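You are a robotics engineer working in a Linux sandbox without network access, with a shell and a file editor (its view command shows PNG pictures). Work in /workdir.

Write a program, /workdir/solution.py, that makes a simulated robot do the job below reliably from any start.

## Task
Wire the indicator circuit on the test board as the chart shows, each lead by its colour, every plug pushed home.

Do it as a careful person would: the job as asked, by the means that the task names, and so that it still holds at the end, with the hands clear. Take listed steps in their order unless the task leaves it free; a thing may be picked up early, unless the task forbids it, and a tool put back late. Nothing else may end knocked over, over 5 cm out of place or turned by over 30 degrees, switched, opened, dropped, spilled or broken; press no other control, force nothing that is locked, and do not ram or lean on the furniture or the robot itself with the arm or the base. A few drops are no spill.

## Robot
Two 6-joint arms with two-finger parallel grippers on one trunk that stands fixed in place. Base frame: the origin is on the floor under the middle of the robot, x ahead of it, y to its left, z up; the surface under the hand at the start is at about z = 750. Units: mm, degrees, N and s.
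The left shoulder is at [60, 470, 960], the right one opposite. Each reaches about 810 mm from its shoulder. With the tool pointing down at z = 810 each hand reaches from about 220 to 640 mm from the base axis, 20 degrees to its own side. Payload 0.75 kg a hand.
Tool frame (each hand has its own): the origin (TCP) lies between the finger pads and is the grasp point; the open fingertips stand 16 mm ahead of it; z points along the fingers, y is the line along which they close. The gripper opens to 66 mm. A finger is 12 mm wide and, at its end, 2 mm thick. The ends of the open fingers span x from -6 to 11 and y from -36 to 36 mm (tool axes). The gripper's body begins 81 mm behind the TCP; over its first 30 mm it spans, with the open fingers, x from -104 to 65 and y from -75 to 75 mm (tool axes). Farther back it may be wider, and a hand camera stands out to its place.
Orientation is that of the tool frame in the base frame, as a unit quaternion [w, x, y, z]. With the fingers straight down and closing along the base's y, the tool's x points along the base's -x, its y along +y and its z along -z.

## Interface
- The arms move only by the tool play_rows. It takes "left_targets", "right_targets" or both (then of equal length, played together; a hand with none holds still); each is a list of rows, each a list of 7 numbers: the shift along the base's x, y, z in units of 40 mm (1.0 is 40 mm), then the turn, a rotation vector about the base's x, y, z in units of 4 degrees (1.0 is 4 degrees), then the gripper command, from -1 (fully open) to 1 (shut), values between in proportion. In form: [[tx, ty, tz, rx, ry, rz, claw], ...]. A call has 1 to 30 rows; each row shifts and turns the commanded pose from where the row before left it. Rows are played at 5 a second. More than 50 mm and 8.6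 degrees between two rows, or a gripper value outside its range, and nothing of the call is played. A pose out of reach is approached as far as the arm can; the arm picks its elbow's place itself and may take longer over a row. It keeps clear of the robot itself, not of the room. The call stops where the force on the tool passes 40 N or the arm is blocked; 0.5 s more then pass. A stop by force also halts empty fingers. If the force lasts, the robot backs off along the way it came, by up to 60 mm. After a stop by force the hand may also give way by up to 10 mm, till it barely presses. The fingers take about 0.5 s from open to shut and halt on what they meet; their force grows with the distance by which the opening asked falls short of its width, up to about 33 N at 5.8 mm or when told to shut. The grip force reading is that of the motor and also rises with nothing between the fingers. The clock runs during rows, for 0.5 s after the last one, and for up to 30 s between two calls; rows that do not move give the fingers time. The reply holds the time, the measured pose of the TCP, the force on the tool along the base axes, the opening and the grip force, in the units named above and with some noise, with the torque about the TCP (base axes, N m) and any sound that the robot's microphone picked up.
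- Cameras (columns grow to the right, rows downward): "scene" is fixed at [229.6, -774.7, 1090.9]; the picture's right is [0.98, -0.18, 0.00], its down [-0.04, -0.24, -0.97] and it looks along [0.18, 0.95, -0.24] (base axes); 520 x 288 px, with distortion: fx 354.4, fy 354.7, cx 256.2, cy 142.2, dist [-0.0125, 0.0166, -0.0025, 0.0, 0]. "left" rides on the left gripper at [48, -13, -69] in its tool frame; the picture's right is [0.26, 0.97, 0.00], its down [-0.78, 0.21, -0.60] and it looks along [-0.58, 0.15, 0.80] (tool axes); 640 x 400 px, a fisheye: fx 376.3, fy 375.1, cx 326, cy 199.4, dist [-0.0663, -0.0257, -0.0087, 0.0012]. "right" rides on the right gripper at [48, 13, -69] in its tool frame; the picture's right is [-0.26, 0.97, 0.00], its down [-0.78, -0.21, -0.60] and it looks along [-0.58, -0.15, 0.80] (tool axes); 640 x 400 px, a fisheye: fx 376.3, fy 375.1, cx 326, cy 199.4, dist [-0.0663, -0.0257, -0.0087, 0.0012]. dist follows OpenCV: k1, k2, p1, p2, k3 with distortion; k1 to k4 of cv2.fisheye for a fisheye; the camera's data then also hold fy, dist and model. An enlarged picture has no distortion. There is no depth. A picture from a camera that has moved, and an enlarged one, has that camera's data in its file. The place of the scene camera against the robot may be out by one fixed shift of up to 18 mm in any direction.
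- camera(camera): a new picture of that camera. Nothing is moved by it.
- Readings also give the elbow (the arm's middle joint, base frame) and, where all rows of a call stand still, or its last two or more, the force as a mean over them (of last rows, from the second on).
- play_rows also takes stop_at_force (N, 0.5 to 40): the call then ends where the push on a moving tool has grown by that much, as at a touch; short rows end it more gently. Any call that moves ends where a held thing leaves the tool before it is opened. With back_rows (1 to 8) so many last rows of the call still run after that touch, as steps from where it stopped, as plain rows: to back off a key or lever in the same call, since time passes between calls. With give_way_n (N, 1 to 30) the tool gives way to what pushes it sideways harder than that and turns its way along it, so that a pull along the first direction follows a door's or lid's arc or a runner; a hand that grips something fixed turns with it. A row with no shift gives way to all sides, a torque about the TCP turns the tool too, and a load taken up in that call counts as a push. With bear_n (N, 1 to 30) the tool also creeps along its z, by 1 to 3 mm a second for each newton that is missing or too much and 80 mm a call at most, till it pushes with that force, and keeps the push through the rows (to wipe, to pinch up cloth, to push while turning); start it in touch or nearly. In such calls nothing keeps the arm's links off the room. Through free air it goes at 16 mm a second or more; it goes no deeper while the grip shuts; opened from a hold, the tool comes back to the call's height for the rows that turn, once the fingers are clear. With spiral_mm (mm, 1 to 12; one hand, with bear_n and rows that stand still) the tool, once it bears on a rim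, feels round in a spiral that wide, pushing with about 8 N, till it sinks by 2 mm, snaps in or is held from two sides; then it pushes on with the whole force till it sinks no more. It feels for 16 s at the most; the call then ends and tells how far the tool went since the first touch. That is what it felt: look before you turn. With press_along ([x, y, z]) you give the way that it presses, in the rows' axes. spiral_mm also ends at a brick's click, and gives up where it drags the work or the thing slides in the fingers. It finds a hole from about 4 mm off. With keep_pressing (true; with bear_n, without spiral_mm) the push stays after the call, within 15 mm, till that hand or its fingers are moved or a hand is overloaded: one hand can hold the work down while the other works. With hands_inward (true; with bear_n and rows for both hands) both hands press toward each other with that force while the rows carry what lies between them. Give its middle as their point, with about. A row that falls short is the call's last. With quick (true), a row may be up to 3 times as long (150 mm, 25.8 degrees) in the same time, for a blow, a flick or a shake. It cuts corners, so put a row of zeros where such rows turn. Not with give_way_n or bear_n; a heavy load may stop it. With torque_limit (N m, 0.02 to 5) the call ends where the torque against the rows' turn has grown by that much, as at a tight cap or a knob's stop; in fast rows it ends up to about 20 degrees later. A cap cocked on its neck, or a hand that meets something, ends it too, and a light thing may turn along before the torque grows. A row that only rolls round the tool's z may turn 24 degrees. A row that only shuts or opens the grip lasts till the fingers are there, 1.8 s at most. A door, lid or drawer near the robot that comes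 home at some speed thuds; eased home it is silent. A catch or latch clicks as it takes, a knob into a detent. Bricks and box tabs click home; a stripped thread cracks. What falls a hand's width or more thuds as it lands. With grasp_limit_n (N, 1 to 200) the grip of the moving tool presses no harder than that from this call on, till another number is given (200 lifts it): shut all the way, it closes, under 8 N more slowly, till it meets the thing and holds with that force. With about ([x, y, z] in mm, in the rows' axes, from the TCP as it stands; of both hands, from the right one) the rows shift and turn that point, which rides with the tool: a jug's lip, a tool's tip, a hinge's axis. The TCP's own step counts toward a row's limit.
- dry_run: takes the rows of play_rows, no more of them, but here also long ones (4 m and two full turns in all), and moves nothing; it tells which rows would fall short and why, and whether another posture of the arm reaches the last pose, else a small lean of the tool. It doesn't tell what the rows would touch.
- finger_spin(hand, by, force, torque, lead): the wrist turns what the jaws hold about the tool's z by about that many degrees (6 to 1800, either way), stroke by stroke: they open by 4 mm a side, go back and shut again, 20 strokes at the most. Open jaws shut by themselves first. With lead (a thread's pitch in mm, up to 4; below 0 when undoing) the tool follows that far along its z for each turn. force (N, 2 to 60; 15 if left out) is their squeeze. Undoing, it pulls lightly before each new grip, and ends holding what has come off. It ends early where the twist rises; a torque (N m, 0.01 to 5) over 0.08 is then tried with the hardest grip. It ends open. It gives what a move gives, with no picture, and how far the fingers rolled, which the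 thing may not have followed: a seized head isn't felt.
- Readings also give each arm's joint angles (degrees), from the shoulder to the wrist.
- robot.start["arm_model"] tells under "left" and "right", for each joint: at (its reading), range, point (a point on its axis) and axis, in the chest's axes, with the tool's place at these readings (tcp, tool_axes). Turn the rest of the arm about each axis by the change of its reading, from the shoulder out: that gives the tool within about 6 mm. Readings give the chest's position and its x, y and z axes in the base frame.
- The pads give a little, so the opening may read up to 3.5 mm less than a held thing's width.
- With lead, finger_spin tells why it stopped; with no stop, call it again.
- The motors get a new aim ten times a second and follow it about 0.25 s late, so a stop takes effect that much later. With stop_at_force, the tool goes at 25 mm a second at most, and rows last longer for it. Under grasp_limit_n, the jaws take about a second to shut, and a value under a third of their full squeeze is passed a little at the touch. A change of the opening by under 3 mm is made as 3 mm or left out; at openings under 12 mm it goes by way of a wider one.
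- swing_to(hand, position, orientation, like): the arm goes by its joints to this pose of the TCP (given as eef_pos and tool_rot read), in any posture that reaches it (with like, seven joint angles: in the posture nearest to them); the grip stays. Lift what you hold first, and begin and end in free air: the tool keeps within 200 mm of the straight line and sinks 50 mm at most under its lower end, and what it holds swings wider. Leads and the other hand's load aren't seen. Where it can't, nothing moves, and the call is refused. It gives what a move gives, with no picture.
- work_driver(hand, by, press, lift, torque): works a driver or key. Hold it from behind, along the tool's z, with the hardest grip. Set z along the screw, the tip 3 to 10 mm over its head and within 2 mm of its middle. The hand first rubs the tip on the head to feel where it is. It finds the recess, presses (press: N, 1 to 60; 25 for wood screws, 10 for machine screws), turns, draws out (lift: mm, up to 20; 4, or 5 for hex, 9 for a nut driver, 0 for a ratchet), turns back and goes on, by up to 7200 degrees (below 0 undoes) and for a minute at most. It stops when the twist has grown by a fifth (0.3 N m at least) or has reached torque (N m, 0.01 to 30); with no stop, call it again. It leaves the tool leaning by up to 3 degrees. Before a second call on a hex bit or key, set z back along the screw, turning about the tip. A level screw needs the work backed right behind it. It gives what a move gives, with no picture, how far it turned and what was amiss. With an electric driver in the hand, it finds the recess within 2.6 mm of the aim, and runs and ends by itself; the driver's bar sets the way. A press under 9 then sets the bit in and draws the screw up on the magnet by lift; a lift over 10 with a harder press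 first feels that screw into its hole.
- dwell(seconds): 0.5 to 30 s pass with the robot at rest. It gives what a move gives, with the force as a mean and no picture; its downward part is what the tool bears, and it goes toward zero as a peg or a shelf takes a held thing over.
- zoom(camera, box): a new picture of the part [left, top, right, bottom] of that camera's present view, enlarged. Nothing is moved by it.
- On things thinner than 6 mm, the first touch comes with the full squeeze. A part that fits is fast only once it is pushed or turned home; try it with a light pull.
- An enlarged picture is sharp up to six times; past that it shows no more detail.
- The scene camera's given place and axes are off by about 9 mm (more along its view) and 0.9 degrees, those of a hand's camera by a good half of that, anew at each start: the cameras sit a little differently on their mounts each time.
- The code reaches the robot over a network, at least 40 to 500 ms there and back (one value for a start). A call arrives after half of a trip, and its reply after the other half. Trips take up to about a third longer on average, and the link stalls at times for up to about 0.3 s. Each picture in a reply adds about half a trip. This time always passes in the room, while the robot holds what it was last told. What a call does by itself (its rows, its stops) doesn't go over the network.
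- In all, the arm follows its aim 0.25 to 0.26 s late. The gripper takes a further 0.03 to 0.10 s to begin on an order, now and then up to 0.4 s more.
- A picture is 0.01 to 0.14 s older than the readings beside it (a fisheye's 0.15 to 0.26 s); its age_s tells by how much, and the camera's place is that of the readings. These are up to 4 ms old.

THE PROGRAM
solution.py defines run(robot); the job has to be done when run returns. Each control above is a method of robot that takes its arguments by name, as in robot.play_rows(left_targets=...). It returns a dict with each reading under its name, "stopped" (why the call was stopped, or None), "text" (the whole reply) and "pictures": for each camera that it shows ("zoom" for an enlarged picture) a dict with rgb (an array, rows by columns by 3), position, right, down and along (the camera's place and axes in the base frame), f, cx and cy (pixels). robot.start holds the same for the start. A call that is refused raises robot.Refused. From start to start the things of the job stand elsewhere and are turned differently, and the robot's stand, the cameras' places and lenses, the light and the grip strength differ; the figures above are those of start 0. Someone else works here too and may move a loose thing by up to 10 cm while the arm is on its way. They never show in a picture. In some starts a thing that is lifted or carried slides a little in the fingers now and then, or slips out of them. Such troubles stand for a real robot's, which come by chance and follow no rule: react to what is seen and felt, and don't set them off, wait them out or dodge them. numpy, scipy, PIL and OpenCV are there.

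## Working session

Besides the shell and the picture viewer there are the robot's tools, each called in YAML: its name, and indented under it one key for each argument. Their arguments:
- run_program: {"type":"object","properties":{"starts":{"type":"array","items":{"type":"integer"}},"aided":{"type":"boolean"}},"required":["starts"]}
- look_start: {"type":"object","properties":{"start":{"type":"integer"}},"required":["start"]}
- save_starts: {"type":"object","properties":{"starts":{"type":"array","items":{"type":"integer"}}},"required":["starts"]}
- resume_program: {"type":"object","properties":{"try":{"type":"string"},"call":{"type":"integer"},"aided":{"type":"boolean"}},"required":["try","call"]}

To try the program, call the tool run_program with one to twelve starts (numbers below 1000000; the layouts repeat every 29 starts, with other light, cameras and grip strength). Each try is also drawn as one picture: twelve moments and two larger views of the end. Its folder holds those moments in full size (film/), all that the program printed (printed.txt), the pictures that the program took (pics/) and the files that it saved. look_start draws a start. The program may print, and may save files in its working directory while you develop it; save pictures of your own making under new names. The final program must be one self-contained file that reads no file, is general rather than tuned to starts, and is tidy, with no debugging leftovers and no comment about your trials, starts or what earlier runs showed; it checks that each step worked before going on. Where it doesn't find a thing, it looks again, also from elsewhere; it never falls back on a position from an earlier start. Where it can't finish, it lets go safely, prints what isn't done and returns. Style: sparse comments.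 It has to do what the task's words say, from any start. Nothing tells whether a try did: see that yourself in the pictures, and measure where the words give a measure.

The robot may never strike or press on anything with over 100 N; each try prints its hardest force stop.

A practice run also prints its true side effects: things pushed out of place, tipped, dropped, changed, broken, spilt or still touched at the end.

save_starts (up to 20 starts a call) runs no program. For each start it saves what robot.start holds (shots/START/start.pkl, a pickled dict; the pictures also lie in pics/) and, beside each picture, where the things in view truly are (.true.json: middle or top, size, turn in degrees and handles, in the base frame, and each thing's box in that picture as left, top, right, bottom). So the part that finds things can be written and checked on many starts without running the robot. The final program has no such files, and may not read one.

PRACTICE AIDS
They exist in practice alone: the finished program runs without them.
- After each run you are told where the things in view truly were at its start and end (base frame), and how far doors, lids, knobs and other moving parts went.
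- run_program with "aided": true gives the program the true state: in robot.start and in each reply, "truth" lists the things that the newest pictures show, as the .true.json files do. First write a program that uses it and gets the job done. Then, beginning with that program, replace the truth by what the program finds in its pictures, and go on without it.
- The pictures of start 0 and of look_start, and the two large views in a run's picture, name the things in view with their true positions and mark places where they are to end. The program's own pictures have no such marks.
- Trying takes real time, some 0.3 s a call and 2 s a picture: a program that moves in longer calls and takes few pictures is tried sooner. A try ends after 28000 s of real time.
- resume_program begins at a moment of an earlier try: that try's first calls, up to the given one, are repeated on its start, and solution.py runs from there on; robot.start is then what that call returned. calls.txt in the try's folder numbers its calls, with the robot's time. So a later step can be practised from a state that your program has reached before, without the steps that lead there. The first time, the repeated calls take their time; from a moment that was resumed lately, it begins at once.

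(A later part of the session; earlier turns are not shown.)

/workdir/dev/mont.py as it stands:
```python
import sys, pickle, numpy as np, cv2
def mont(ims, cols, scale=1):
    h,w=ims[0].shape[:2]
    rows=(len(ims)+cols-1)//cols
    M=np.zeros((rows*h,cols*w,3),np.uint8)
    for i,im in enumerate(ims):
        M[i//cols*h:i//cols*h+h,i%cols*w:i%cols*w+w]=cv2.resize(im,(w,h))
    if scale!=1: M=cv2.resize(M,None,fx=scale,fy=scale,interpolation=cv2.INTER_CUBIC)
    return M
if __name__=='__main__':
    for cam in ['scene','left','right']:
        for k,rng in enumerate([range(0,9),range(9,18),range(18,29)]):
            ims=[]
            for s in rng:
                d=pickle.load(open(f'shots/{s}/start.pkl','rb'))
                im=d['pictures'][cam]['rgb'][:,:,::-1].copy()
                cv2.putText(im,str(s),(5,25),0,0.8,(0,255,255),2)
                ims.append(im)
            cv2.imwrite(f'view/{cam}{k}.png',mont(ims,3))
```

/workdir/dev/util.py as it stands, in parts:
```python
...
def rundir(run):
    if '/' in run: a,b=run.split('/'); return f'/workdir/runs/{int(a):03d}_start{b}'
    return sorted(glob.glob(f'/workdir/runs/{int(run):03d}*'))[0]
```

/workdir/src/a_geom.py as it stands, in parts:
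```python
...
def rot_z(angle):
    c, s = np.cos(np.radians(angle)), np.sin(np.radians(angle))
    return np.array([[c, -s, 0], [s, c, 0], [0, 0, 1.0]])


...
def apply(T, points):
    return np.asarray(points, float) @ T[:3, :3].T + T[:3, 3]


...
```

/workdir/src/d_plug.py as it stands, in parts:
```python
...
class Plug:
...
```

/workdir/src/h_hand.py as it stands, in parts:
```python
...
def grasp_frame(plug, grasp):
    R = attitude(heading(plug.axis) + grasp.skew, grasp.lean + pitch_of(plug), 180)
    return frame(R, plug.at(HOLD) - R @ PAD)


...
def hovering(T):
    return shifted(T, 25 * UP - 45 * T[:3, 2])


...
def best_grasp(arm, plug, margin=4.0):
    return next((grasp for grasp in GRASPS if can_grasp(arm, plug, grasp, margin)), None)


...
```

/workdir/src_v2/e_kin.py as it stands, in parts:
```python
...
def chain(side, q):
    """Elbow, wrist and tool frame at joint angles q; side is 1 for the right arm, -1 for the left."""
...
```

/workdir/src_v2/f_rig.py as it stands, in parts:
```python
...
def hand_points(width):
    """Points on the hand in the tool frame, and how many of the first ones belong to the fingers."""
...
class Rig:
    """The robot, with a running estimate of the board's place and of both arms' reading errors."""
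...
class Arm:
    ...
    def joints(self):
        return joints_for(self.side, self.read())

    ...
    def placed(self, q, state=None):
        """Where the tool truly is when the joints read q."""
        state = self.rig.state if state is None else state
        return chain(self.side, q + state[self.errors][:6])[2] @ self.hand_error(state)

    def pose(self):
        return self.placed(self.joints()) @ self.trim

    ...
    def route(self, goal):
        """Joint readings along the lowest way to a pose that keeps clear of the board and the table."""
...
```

```bash
cd /workdir; for s in 1 19; do echo "--- $s"; grep -E '^(==|!!|load\?|plugs|held|stands)' runs/032_start$s/log.txt | cut -c1-130 ; done
```

```text
--- 1
plugs blue [([436.0, -197.0, 753.0], -87, 1.0), ([416.0, 154.0, 758.0], 93, 1.0)]
== blue [416. 154. 758.] 93 2 left 3.1 30
held 17 10.9 [-3.9 -2.5 37.8] 0.9 52
stands 25 blue [0.  0.1 0.5] 1.0 (array([523., 100., 804.]), 1)
plugs blue [([437.0, -170.0, 753.0], -107, 1.0)]
== blue [ 437. -170.  753.] -107 7 right 1.8 81
held 31 11.2 [-0.4 -3.9 32.4] 0.96 98
stands 39 blue [-0.   0.4  0.1] 1.0 (array([ 523., -172.,  804.]), 1)
plugs red [([372.0, -116.0, 745.0], -91, 1.0), ([375.0, 240.0, 750.0], 92, 1.0)]
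== red [ 372. -116.  745.] -91 4 left 0.3 121
held 44 10.8 [-1.6 -1.  37. ] 0.7 143
stands 52 red [0.1 0.2 0.1] 0.67 (array([523., -12., 804.]), 1)
plugs red [([381.0, 232.0, 754.0], 128, 1.0)]
== red [381. 232. 754.] 128 0 left 0.7 170
held 58 10.8 [-2.1 -5.2 34.8] 0.86 188
== regrip red [384. 203. 756.] 124 188
held 61 11.2 [-3.2 -1.8 40.2] 0.85 208
stands 69 red [0.  0.5 0. ] 0.74 (array([523., 212., 804.]), 1)
plugs yellow [([365.0, 313.0, 748.0], 77, 1.0), ([285.0, -30.0, 745.0], -103, 0.99)]
== yellow [365. 313. 748.] 77 5 left 3.3 231
held 74 10.9 [-2.1 -1.7 37.5] 0.84 252
!! again 322
stands 94 yellow [0.1 1.1 0.4] 0.71 (array([523., -60., 804.]), 1)
plugs yellow [([284.0, -37.0, 754.0], 164, 0.81)]
== yellow [284. -37. 754.] 164 6 right 0.2 351
held 100 11.0 [-2.2 -3.7 36.9] 0.85 372
stands 108 yellow [ 0.  -0.1  0.1] 0.81 (array([ 523., -124.,  804.]), 1)
plugs green [([290.0, -192.0, 748.0], -91, 1.0), ([299.0, 155.0, 752.0], 91, 1.0)]
== green [ 290. -192.  748.] -91 3 right 0.3 397
!! green a green plug is no longer where it was 401
plugs green [([409.0, -223.0, 751.0], -140, 1.0), ([369.0, 39.0, 756.0], 120, 1.0)]
== green [369.  39. 756.] 120 1 left 8.6 418
held 120 11.2 [ 0.8 -1.9  7.9] 0.68 442
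== regrip green [365. 142. 756.] 97 442
!! green a green plug is no longer where it was 458
plugs green [([371.0, 131.0, 756.0], 105, 1.0), ([463.0, -201.0, 759.0], -95, 0.96)]
== green [ 463. -201.  759.] -95 3 right 5.4 476
held 133 10.8 [-2.5  2.2 36.7] 0.89 498
stands 143 green [0.1 0.3 0. ] 0.91 (array([523.,  52., 804.]), 2)
plugs green [([423.0, 104.0, 752.0], 137, 1.0)]
== green [423. 104. 752.] 137 1 left 3.6 531
held 149 11.2 [-0.9 -1.3  2.2] 0.64 549
== regrip green [305. 182. 756.] 150 549
!! green a green plug is no longer where it was 566
plugs green [([357.0, 127.0, 758.0], 160, 0.99)]
== green [357. 127. 758.] 160 1 left 3.1 583
held 161 11.2 [-1.2 -2.9 17.8] 0.89 601
== regrip green [305. 182. 756.] 150 601
!! green a green plug is no longer where it was 616
plugs green [([355.0, 128.0, 759.0], 165, 0.99)]
== green [355. 128. 759.] 165 1 left 3.1 632
held 173 11.2 [-2.  -2.  20.3] 0.63 650
== regrip green [305. 182. 756.] 150 650
!! green a green plug is no longer where it was 664
plugs green [([347.0, 117.0, 757.0], 164, 0.98)]
== green [347. 117. 757.] 164 1 left 3.1 680
held 185 11.2 [-1.7 -2.9 16.9] 0.9 699
== regrip green [305. 182. 756.] 150 699
!! green a green plug is no longer where it was 715
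plugs green [([358.0, 134.0, 759.0], 162, 1.0)]
== green [358. 134. 759.] 162 1 left 3.1 731
held 197 11.2 [-2.7 -2.  20.3] 0.62 749
== regrip green [305. 182. 756.] 150 749
!! green a green plug is no longer where it was 764
plugs green [([361.0, 131.0, 757.0], 161, 1.0)]
== green [361. 131. 757.] 161 1 left 3.1 780
held 209 11.2 [-0.8 -2.6 18. ] 0.86 798
== regrip green [305. 182. 756.] 150 798
!! green a green plug is no longer where it was 813
plugs green [([352.0, 127.0, 757.0], 166, 0.99)]
== green [352. 127. 757.] 166 1 left 3.1 829
held 221 11.2 [-1.4 -3.4 20.8] 0.89 848
== regrip green [305. 182. 756.] 150 848
!! green a green plug is no longer where it was 863
stands 225 red [ 0.1  0.6 -0.2] 0.72 (array([523., 212., 804.]), 0)
stands 227 blue [ 0.1  0.4 -0.3] 0.77 (array([523., 100., 804.]), 0)
stands 229 green [ 0.   0.5 -0.2] 0.96 (array([523.,  52., 804.]), 1)
stands 231 red [-0.1  0.4  0.3] 0.76 (array([523., -12., 804.]), 0)
stands 233 yellow [0.  0.8 0.2] 0.62 (array([523., -60., 804.]), 0)
stands 235 yellow [-0.   0.2  0.2] 0.86 (array([ 523., -124.,  804.]), 1)
stands 237 blue [ 0.2  0.6 -0. ] 0.94 (array([ 523., -172.,  804.]), 0)
--- 19
plugs blue [([467.0, 266.0, 757.0], 86, 1.0), ([440.0, -86.0, 757.0], -95, 0.98)]
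== blue [467. 266. 757.] 86 2 left 7.5 34
!! blue stopped in row 20 (left hand): the force on the tool passed its limit at 50 N (the readings are from after the stop); the 
plugs blue [([467.0, 265.0, 759.0], 85, 1.0), ([439.0, -86.0, 756.0], -95, 1.0)]
== blue [467. 265. 759.] 85 2 left 13.4 43
held 21 11.1 [-3.  -2.4 36. ] 0.92 63
stands 31 blue [0.  0.2 0.1] 0.88 (array([523.,  50., 804.]), 1)
plugs blue [([433.0, -127.0, 761.0], -48, 0.82)]
== blue [ 433. -127.  761.] -48 7 right 0.1 100
held 37 11.1 [-1.6  4.5 65.1] 0.9 124
== regrip blue [ 418. -191.  756.] -98 124
held 40 11.1 [-1.9 -2.1 39.7] 0.91 143
stands 48 blue [-0.1  0.5  0. ] 0.99 (array([ 523., -222.,  804.]), 1)
plugs green [([461.0, 89.0, 757.0], 74, 1.0), ([369.0, -251.0, 754.0], -105, 0.98)]
== green [461.  89. 757.] 74 3 right 2.8 166
!! green a green plug has turned out of reach 170
plugs green [([371.0, -255.0, 752.0], -102, 1.0), ([465.0, 88.0, 757.0], 75, 0.92)]
== green [ 371. -255.  752.] -102 1 right 21.7 181
held 56 11.1 [-1.8 -3.2 34.9] 0.95 201
!! green stopped in row 3 (right hand): the held thing left the tool; the commanded pose is now the measured one 229
plugs green [([474.0, 149.0, 757.0], 90, 0.84), ([541.0, 125.0, 780.0], -154, 0.6)]
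!! green no green plug can be reached 277
plugs red [([349.0, -164.0, 746.0], -91, 1.0), ([350.0, 184.0, 752.0], 86, 1.0)]
== red [ 349. -164.  746.] -91 4 right 0.4 279
held 83 10.8 [-1.8 -3.2 35.4] 0.95 302
stands 91 red [-0.   0.  -0.1] 0.88 (array([523., -62., 804.]), 1)
plugs red [([346.0, 169.0, 753.0], 110, 1.0)]
== red [346. 169. 753.] 110 0 left 0.2 336
held 97 10.8 [-1.8 -2.9 36.3] 0.94 355
!! again 378
!! red a red plug has slid in the fingers 388
== put down red left [321. 111. 756.] 139 2.2 389
plugs red [([321.0, 62.0, 747.0], -110, 1.0)]
== red [321.  62. 747.] -110 0 left 0.2 428
!! red stopped in row 26 (left hand): the force on the tool passed its limit at 51 N (the readings are from after the stop); the c
plugs red [([323.0, 61.0, 747.0], -110, 0.98)]
== red [323.  61. 747.] -110 0 left 6.2 438
held 121 11.1 [-1.4 -3.3 35.6] 0.95 459
stands 133 red [ 0.   0.1 -0. ] 0.76 (array([523., 162., 804.]), 0)
plugs yellow [([283.0, -110.0, 749.0], -105, 0.86), ([404.0, 221.0, 749.0], 74, 0.79)]
== yellow [404. 221. 749.] 74 5 left 2.3 490
!! yellow a yellow plug is no longer where it was 494
plugs yellow [([438.0, -94.0, 747.0], -159, 1.0), ([448.0, 148.0, 744.0], 118, 1.0)]
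== yellow [448. 148. 744.] 118 5 left 15.7 520
held 148 11.1 [-3.1  0.3 -1.9] 0.63 541
== regrip yellow [420. 271. 756.] 93 541
held 152 11.1 [ 2.  -3.4 33.6] 0.91 565
== regrip yellow [360. 271. 756.] 102 565
held 156 11.1 [-1.2 -3.8 33.3] 0.94 588
!! again 614
!! yellow a yellow plug has slid in the fingers 622
== put down yellow left [300. 191. 756.] 116 5.4 624
plugs yellow [([320.0, 152.0, 742.0], 120, 1.0), ([590.0, -55.0, 759.0], -37, 0.7)]
== yellow [320. 152. 742.] 120 6 right 61.3 664
held 179 11.1 [-2.  -1.7 28.3] 0.92 685
== put down yellow right [300.  51. 756.] 160 5.8 685
plugs yellow [([285.0, 63.0, 745.0], 133, 1.0), ([590.0, -55.0, 758.0], -33, 0.63)]
== yellow [285.  63. 745.] 133 6 right 59.0 717
held 194 11.1 [-2.9 -1.9 29.8] 0.92 737
== put down yellow right [300.  31. 756.] 164 5.3 737
plugs green [([469.0, 151.0, 760.0], 90, 1.0), ([533.0, 111.0, 787.0], 164, 0.66)]
!! green no green plug can be reached 774
plugs green [([470.0, 152.0, 759.0], 91, 1.0), ([534.0, 113.0, 787.0], 171, 0.69)]
!! green no green plug can be reached 800
plugs green [([470.0, 151.0, 759.0], 91, 1.0), ([534.0, 112.0, 787.0], 171, 0.62)]
!! green no green plug can be reached 826
plugs yellow [([280.0, 35.0, 748.0], 157, 0.98), ([592.0, -58.0, 760.0], -30, 0.71)]
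== yellow [280.  35. 748.] 157 6 right 59.4 852
held 239 11.1 [-2.3 -2.3 31. ] 0.89 872
== put down yellow right [300.  30. 756.] 163 5.2 872
!! cap
```

```bash
cd /workdir && for s in 5 15; do echo "--- $s"; grep -E '^(==|!!|load\?|plugs)' runs/032_start$s/log.txt | cut -c1-130 | head -60; done; for s in 4 7 10 22 27; do echo "--- $s"; grep -E '^(!!|load\?)' runs/032_start$s/log.txt | cut -c1-130 ; done
```

```text
--- 5
plugs red [([453.0, 192.0, 754.0], 91, 1.0), ([457.0, -164.0, 751.0], -89, 0.92)]
== red [ 457. -164.  751.] -89 4 right 5.5 30
== regrip red [ 382. -126.  756.] -88 48
plugs red [([454.0, 192.0, 749.0], 91, 1.0)]
== red [454. 192. 749.] 91 0 left 0.7 107
plugs blue [([401.0, -248.0, 754.0], -101, 1.0), ([469.0, 98.0, 756.0], 79, 1.0)]
== blue [ 401. -248.  754.] -101 7 right 32.5 153
== put down blue right [ 386. -265.  756.] -103 3.5 178
plugs blue [([478.0, 87.0, 758.0], 99, 1.0), ([393.0, -241.0, 755.0], -113, 1.0)]
== blue [ 393. -241.  755.] -113 7 right 33.7 197
== put down blue right [ 346. -265.  756.] -111 3.2 215
plugs blue [([360.0, -231.0, 754.0], -122, 1.0), ([477.0, 84.0, 760.0], 98, 1.0)]
== blue [ 360. -231.  754.] -122 7 right 33.4 244
== put down blue right [ 305. -265.  756.] -116 3.1 262
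plugs blue [([328.0, -220.0, 753.0], -121, 1.0), ([478.0, 80.0, 761.0], 97, 1.0)]
== blue [ 328. -220.  753.] -121 7 right 33.4 290
== put down blue right [ 305. -264.  756.] -117 3.0 309
plugs blue [([477.0, 78.0, 760.0], 96, 1.0), ([321.0, -224.0, 754.0], -126, 1.0)]
== blue [ 321. -224.  754.] -126 7 right 33.1 327
== put down blue right [ 305. -264.  756.] -117 3.0 347
plugs blue [([477.0, 76.0, 760.0], 97, 1.0), ([320.0, -221.0, 754.0], -126, 1.0)]
== blue [ 320. -221.  754.] -126 7 right 33.1 367
== put down blue right [ 305. -264.  756.] -117 3.1 387
plugs yellow [([282.0, -166.0, 746.0], -104, 1.0), ([374.0, 169.0, 752.0], 78, 1.0)]
== yellow [374. 169. 752.] 78 5 left 2.3 398
plugs yellow [([267.0, -186.0, 748.0], -129, 0.98)]
== yellow [ 267. -186.  748.] -129 6 right 0.2 446
plugs green [([355.0, -188.0, 753.0], -89, 1.0), ([299.0, 160.0, 752.0], 94, 1.0)]
== green [ 355. -188.  753.] -89 3 right 0.3 491
plugs green [([390.0, 98.0, 759.0], 168, 0.88)]
== green [390.  98. 759.] 168 1 left 3.1 565
== regrip green [324. 174. 756.] 140 591
!! green a green plug is no longer where it was 604
plugs green [([358.0, 144.0, 760.0], 155, 1.0)]
== green [358. 144. 760.] 155 1 left 2.5 622
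== regrip green [324. 174. 756.] 140 646
!! green a green plug is no longer where it was 659
plugs green [([354.0, 143.0, 754.0], 153, 1.0)]
== green [354. 143. 754.] 153 1 left 0.7 672
== regrip green [324. 174. 756.] 140 703
!! green a green plug is no longer where it was 716
plugs green [([351.0, 152.0, 756.0], 141, 0.86)]
== green [351. 152. 756.] 141 1 left 0.1 729
== regrip green [324. 174. 756.] 140 750
!! green a green plug is no longer where it was 765
plugs green [([344.0, 153.0, 754.0], 133, 1.0)]
== green [344. 153. 754.] 133 1 left 0.1 778
plugs blue [([471.0, 65.0, 764.0], 120, 1.0), ([533.0, -28.0, 792.0], -114, 1.0)]
!! blue no blue plug can be reached 840
plugs blue [([471.0, 66.0, 766.0], 120, 1.0), ([533.0, -28.0, 791.0], -114, 0.99)]
!! blue no blue plug can be reached 858
plugs blue [([472.0, 68.0, 757.0], 126, 0.95), ([526.0, -28.0, 805.0], -116, 0.93)]
== blue [526. -28. 805.] -116 7 right 39.2 876
!! blue a blue plug is no longer where it was 879
plugs blue [([471.0, 66.0, 765.0], 119, 1.0), ([526.0, -28.0, 805.0], -116, 0.93)]
== blue [526. -28. 805.] -116 7 right 44.9 897
!! blue a blue plug is no longer where it was 900
!! cap
--- 15
plugs blue [([413.0, 173.0, 759.0], 98, 1.0), ([463.0, -176.0, 758.0], -81, 0.94)]
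== blue [413. 173. 759.] 98 7 left 24.6 34
== put down blue left [383. 186. 756.] 103 1.0 53
plugs red [([384.0, -225.0, 748.0], -104, 1.0), ([474.0, 119.0, 752.0], 74, 0.56)]
== red [ 384. -225.  748.] -104 4 right 33.0 65
== put down red right [ 360. -274.  756.] -106 2.5 88
plugs blue [([463.0, -176.0, 756.0], -81, 1.0), ([382.0, 184.0, 758.0], 104, 1.0)]
== blue [382. 184. 758.] 104 7 left 25.0 109
== put down blue left [383. 186. 756.] 102 0.9 130
plugs blue [([463.0, -176.0, 756.0], -81, 1.0), ([382.0, 184.0, 757.0], 104, 1.0)]
== blue [382. 184. 757.] 104 7 left 25.0 149
== put down blue left [383. 186. 756.] 102 0.9 169
plugs blue [([463.0, -176.0, 756.0], -80, 1.0), ([383.0, 184.0, 761.0], 104, 1.0)]
== blue [383. 184. 761.] 104 7 left 25.0 189
== put down blue left [383. 186. 756.] 102 0.9 209
plugs blue [([463.0, -176.0, 756.0], -81, 1.0), ([381.0, 184.0, 758.0], 104, 1.0)]
== blue [381. 184. 758.] 104 7 left 24.4 228
== put down blue left [383. 186. 756.] 102 0.9 248
plugs blue [([463.0, -176.0, 756.0], -81, 1.0), ([380.0, 185.0, 760.0], 106, 1.0)]
== blue [380. 185. 760.] 106 7 left 24.4 267
== put down blue left [383. 186. 756.] 102 0.9 287
plugs red [([361.0, -274.0, 750.0], -105, 1.0), ([463.0, 73.0, 752.0], 67, 1.0)]
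== red [ 361. -274.  750.] -105 0 right 22.5 317
== put down red right [ 359. -274.  756.] -107 0.7 336
plugs red [([462.0, 73.0, 752.0], 67, 1.0), ([358.0, -273.0, 750.0], -107, 1.0)]
== red [ 358. -273.  750.] -107 0 right 22.3 354
== put down red right [ 360. -274.  756.] -106 0.8 377
plugs red [([463.0, 73.0, 750.0], 67, 1.0), ([359.0, -274.0, 755.0], -106, 0.96)]
== red [ 359. -274.  755.] -106 0 right 22.4 396
== put down red right [ 360. -274.  756.] -106 0.7 415
plugs red [([462.0, 72.0, 751.0], 68, 1.0), ([358.0, -274.0, 750.0], -106, 1.0)]
== red [ 358. -274.  750.] -106 0 right 22.3 433
== put down red right [ 360. -274.  756.] -106 0.7 451
plugs red [([462.0, 72.0, 750.0], 67, 1.0), ([358.0, -274.0, 750.0], -106, 1.0)]
== red [ 358. -274.  750.] -106 0 right 22.3 469
== put down red right [ 360. -274.  756.] -106 0.7 488
plugs green [([322.0, -226.0, 751.0], -92, 1.0), ([338.0, 129.0, 758.0], 88, 1.0)]
== green [ 322. -226.  751.] -92 3 right 0.3 501
plugs green [([328.0, 151.0, 758.0], 153, 1.0)]
== green [328. 151. 758.] 153 1 left 0.2 548
!! again 626
plugs yellow [([257.0, -180.0, 746.0], -93, 1.0), ([268.0, 172.0, 746.0], 88, 1.0)]
== yellow [268. 172. 746.] 88 5 right 0.2 651
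plugs yellow [([270.0, -200.0, 754.0], -174, 1.0)]
== yellow [ 270. -200.  754.] -174 6 right 0.1 702
plugs blue [([465.0, -177.0, 757.0], -80, 1.0), ([384.0, 183.0, 758.0], 107, 1.0)]
== blue [384. 183. 758.] 107 7 left 23.8 750
== put down blue left [386. 185. 756.] 102 1.0 776
plugs blue [([465.0, -176.0, 756.0], -81, 1.0), ([387.0, 183.0, 758.0], 102, 1.0)]
== blue [387. 183. 758.] 102 7 left 24.4 796
== put down blue left [386. 185. 756.] 102 0.9 816
plugs blue [([465.0, -177.0, 757.0], -80, 1.0), ([390.0, 184.0, 758.0], 103, 1.0)]
== blue [390. 184. 758.] 103 7 left 23.8 836
== put down blue left [386. 185. 756.] 102 0.9 856
plugs blue [([387.0, 184.0, 758.0], 103, 1.0), ([465.0, -176.0, 759.0], -80, 0.98)]
== blue [387. 184. 758.] 103 7 left 23.7 876
== put down blue left [386. 185. 756.] 102 0.9 896
!! cap
--- 4
!! again 109
--- 7
!! blue a blue plug is no longer where it was 243
load? 141 0.0 [ 8.1  3.8 30.2] 0.06
load? 142 0.0 [ 8.   3.9 29.7] 0.06
!! yellow a yellow plug is not properly in the fingers 497
--- 10
!! blue a blue plug is no longer where it was 157
!! green a green plug is no longer where it was 363
!! green a green plug is no longer where it was 462
!! green a green plug is no longer where it was 475
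--- 22
!! yellow a yellow plug is no longer where it was 398
--- 27
!! green a green plug is no longer where it was 567
!! yellow a yellow plug is no longer where it was 685
```

View /workdir/runs/032_start19/film.png

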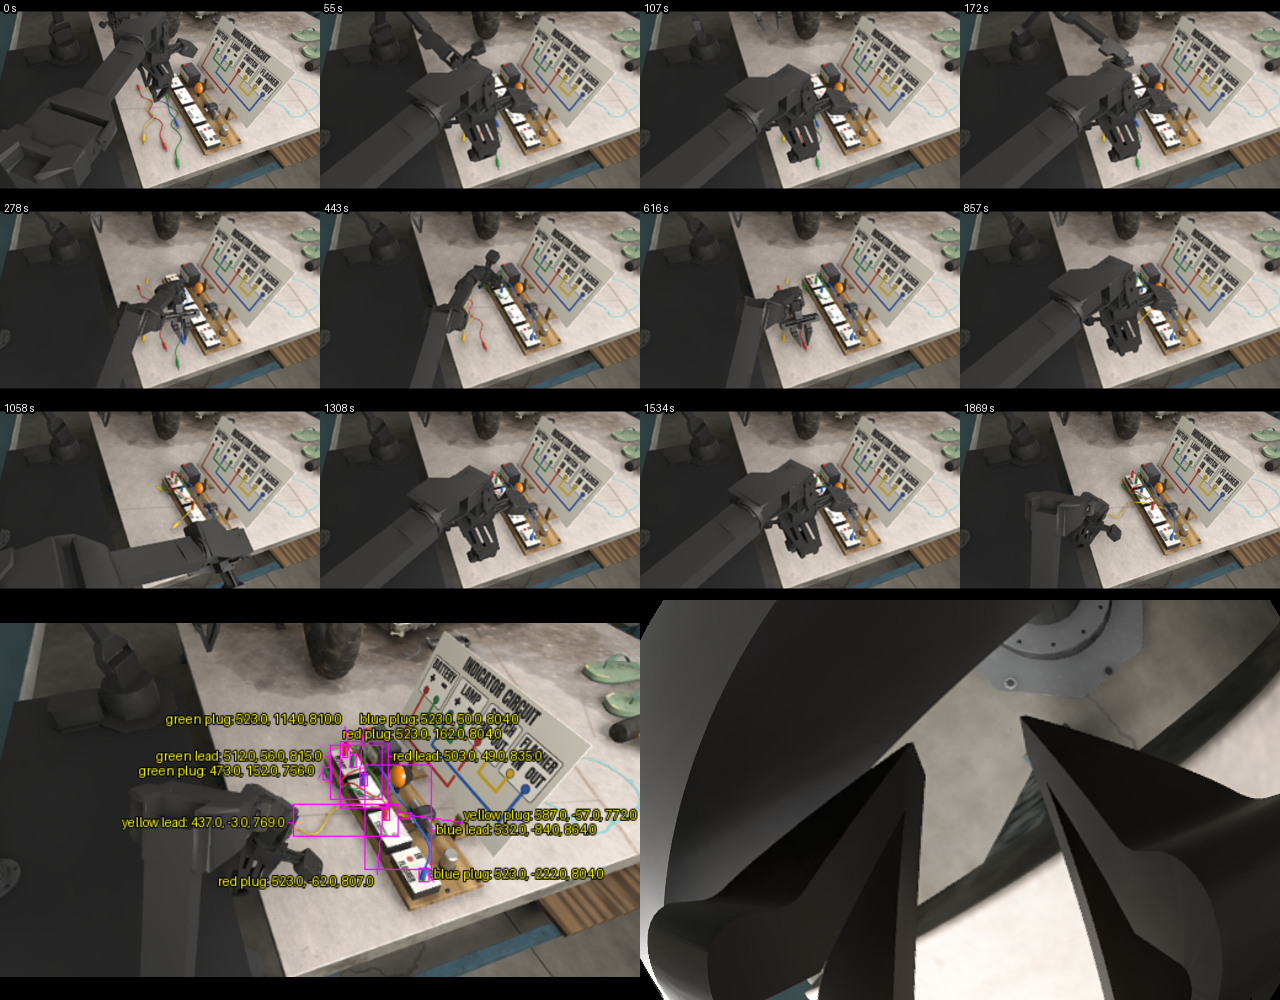

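```bash
cd /workdir && sed -n 30,42p runs/032_start19/calls.txt | cut -c1-260; sed -n 426,432p runs/032_start19/calls.txt | cut -c1-260; python3 - <<'E'
import json,glob
for s in range(29):
    T={}
    for f in glob.glob(f'/workdir/shots/{s}/pics/000_*.true.json'):
        for t in json.load(open(f))['things']:
            if 'plug' not in t['name'] and 'lead' not in t['name']: T[t['name']]={k:v for k,v in t.items() if k in('centre','size','turn')}
    if T: print(s,T)
E
```

```text
30 98.9 s camera
31 102.6 s play_rows
32 102.8 s camera
33 106.6 s play_rows
34 106.8 s camera
35 112.3 s play_rows
36 113.8 s play_rows
37 118.4 s play_rows
38 125.2 s play_rows
39 125.4 s camera
40 132.5 s play_rows
41 134.1 s play_rows
42 139.2 s play_rows
426 882.6 s camera
427 886.4 s play_rows
428 886.7 s camera
429 893.9 s play_rows
430 895.6 s play_rows
431 901.6 s play_rows
432 903.8 s play_rows
```

```bash
cd /workdir && grep -E '^!! (blue|red) stopped' runs/032_start19/log.txt | cut -c1-400; cat > dev/replay.py <<'E'
from util import *; from i_job import *
def rig_at(run,call):
    C=pickle.load(open(rundir(run)+'/ctx.pkl','rb')); c=C[call]
    g=Rig.__new__(Rig); g.state,g.doubt,g.seated,g.arms=c['state'],c['doubt'],c['seated'],[]
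    for d in c['arms']:
        a=Arm.__new__(Arm); a.__dict__.update(d); a.rig=g; a.load=d['load'] and Plug(*d['load']); a.read=(lambda a=a:a.command); a.width=lambda:66.; g.arms.append(a)
    return g,C
E
cd dev && python3 - <<'E'
from replay import *
for call,P in ((33,Plug([467,266,757],rot_z(86)[:,0])),(427,Plug([321,62,747],rot_z(-110)[:,0]))):
    g,C=rig_at('32/19',call); a=g.arms[1]; print('board',g.state[:4],'from',a.pose()[:3,3],a.joints())
    path=a.route(hovering(grasp_frame(P,best_grasp(a,P)))); pts,_=hand_points(66)
    for i,q in enumerate(path):
        e,w,T=chain(-1,q); p=apply(a.placed(q),pts); k=p[:,0].argmax()
        if i%3==0: print(i,q.round(),T[:3,3].round(),'wrist',w.round(),'far',p[k].round())
E
```

```text
!! blue stopped in row 20 (left hand): the force on the tool passed its limit at 50 N (the readings are from after the stop); the commanded pose is now the measured one 35
!! red stopped in row 26 (left hand): the force on the tool passed its limit at 51 N (the readings are from after the stop); the commanded pose is now the measured one 431
board [517.23 -29.4  792.9   -0.19] from [387.7  404.08 955.95] [ -1.89  -0.85 114.63  24.58  67.94  78.29]
0 [ -1.  -0. 114.  24.  68.  77.] [394. 401. 954.] wrist [ 393.  477. 1139.] far [ 466.  458. 1017.]
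3 [  2.   2. 112.  21.  69.  71.] [398. 392. 947.] wrist [ 405.  460. 1135.] far [ 477.  433. 1014.]
6 [  5.   5. 109.  18.  70.  64.] [402. 381. 938.] wrist [ 419.  437. 1129.] far [ 487.  401. 1009.]
9 [  9.   9. 106.  14.  71.  55.] [408. 367. 928.] wrist [ 434.  409. 1121.] far [ 511.  455. 1033.]
12 [ 14.  13. 101.   9.  73.  45.] [415. 352. 916.] wrist [ 449.  376. 1112.] far [ 536.  401. 1026.]
15 [18. 18. 97.  5. 76. 33.] [422. 335. 904.] wrist [ 461.  339. 1100.] far [ 552.  339. 1014.]
18 [23. 23. 92. -0. 78. 22.] [429. 318. 891.] wrist [ 471.  299. 1085.] far [ 557.  334. 1003.]
21 [27. 28. 87. -6. 81.  9.] [437. 300. 878.] wrist [ 476.  259. 1069.] far [566. 269. 984.]
24 [ 31.  33.  82. -11.  83.  -3.] [444. 283. 865.] wrist [ 477.  221. 1052.] far [562. 208. 962.]
27 [ 34.  38.  77. -16.  85. -14.] [451. 267. 853.] wrist [ 476.  186. 1034.] far [548. 156. 938.]
30 [ 37.  42.  73. -20.  87. -24.] [457. 253. 842.] wrist [ 472.  156. 1016.] far [540. 216. 908.]
33 [ 40.  46.  69. -24.  89. -34.] [462. 241. 833.] wrist [ 467.  132. 1001.] far [540. 184. 891.]
36 [ 42.  49.  66. -27.  90. -41.] [466. 231. 826.] wrist [462. 114. 988.] far [536. 160. 877.]
board [521.14 -28.75 793.02   0.05] from [ 292.93  327.15 1049.13] [ 44.51  -9.66 105.92 -18.19  95.19  54.55]
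0 [ 44.  -9. 106. -17.  94.  54.] [ 295.  322. 1042.] wrist [ 283.  254. 1230.] far [ 397.  278. 1132.]
3 [ 42.  -6. 105. -11.  91.  54.] [ 299.  302. 1022.] wrist [ 299.  252. 1216.] far [ 407.  258. 1150.]
6 [ 40.  -2. 105.  -2.  86.  54.] [303. 276. 996.] wrist [ 321.  250. 1193.] far [ 424.  253. 1119.]
9 [ 38.   4. 105.   7.  80.  55.] [308. 244. 964.] wrist [ 346.  248. 1160.] far [ 441.  251. 1077.]
12 [ 36.  10. 106.  18.  72.  56.] [314. 211. 929.] wrist [ 367.  246. 1119.] far [ 453.  251. 1027.]
15 [ 36.  16. 106.  29.  65.  58.] [320. 177. 895.] wrist [ 379.  242. 1074.] far [456. 252. 975.]
18 [ 36.  21. 107.  39.  57.  61.] [325. 146. 864.] wrist [ 383.  235. 1033.] far [449. 252. 927.]
21 [ 37.  26. 107.  48.  50.  63.] [330. 120. 837.] wrist [380. 225. 999.] far [436. 249. 889.]
24 [ 39.  29. 107.  55.  45.  66.] [333. 100. 817.] wrist [374. 215. 976.] far [ 433.  214. 1002.]
```

```bash
cd /workdir && cp -r src src_v3 && wc -l src/* && ls dev runs | head -120
```

```text
  142 src/a_geom.py
   99 src/b_fit.py
  153 src/c_board.py
  234 src/d_plug.py
   45 src/e_kin.py
  286 src/f_rig.py
  223 src/g_sight.py
  383 src/h_hand.py
  256 src/i_job.py
 1821 total
dev:
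D.pkl
D2.pkl
L.pkl
R.pkl
T0.pkl
an7.py
build.py
cal1.py
cal2.py
cal3.py
cal4.py
cal5.py
cal6.py
cal7.py
cal8.py
cal9.py
calib_board.py
calib_finger.py
calib_finger2.py
calx.py
cap.py
ctx.py
ctx_.py
dbg.py
e1.py
e10.py
e11.py
e2.py
e3.py
e4.py
e5.py
e6.py
e7.py
e7lib.py
e8.py
e9.py
env.py
evf.pkl
evf.py
evh.pkl
evh.py
hyst.py
lay.py
layouts.py
m.py
mont.py
plan.py
plot.py
quad.py
reach.py
replay.py
sil.py
stiff.py
stiff2.py
t1.py
t2.py
t_board0.py
t_held0.py
t_held1.py
t_plug0.py
t_sight.py
util.py
v.py
x1.py
x2.py
x3.py
x4.py
x5.py
x6.py
x7.py
x8.py
xarm.py
xlib.py

runs:
002_start1
004_start0
005_start0
006_start0
007_start0
008_start0
009_start0
009_start1
009_start14
009_start2
009_start3
009_start4
010_start0
011_start2
012_start2
013_start0
014_start0
015_start2
015_start5
016_start0
016_start2
016_start24
017_start0
018_start0
019_start0
020_start0
021_start0
022_start0
022_start2
023_start0
024_start0
025_start0
025_start3
026_start0
027_start0
027_start1
027_start2
027_start3
028_start0
029_start0
030_start0
030_start1
030_start2
030_start3
```

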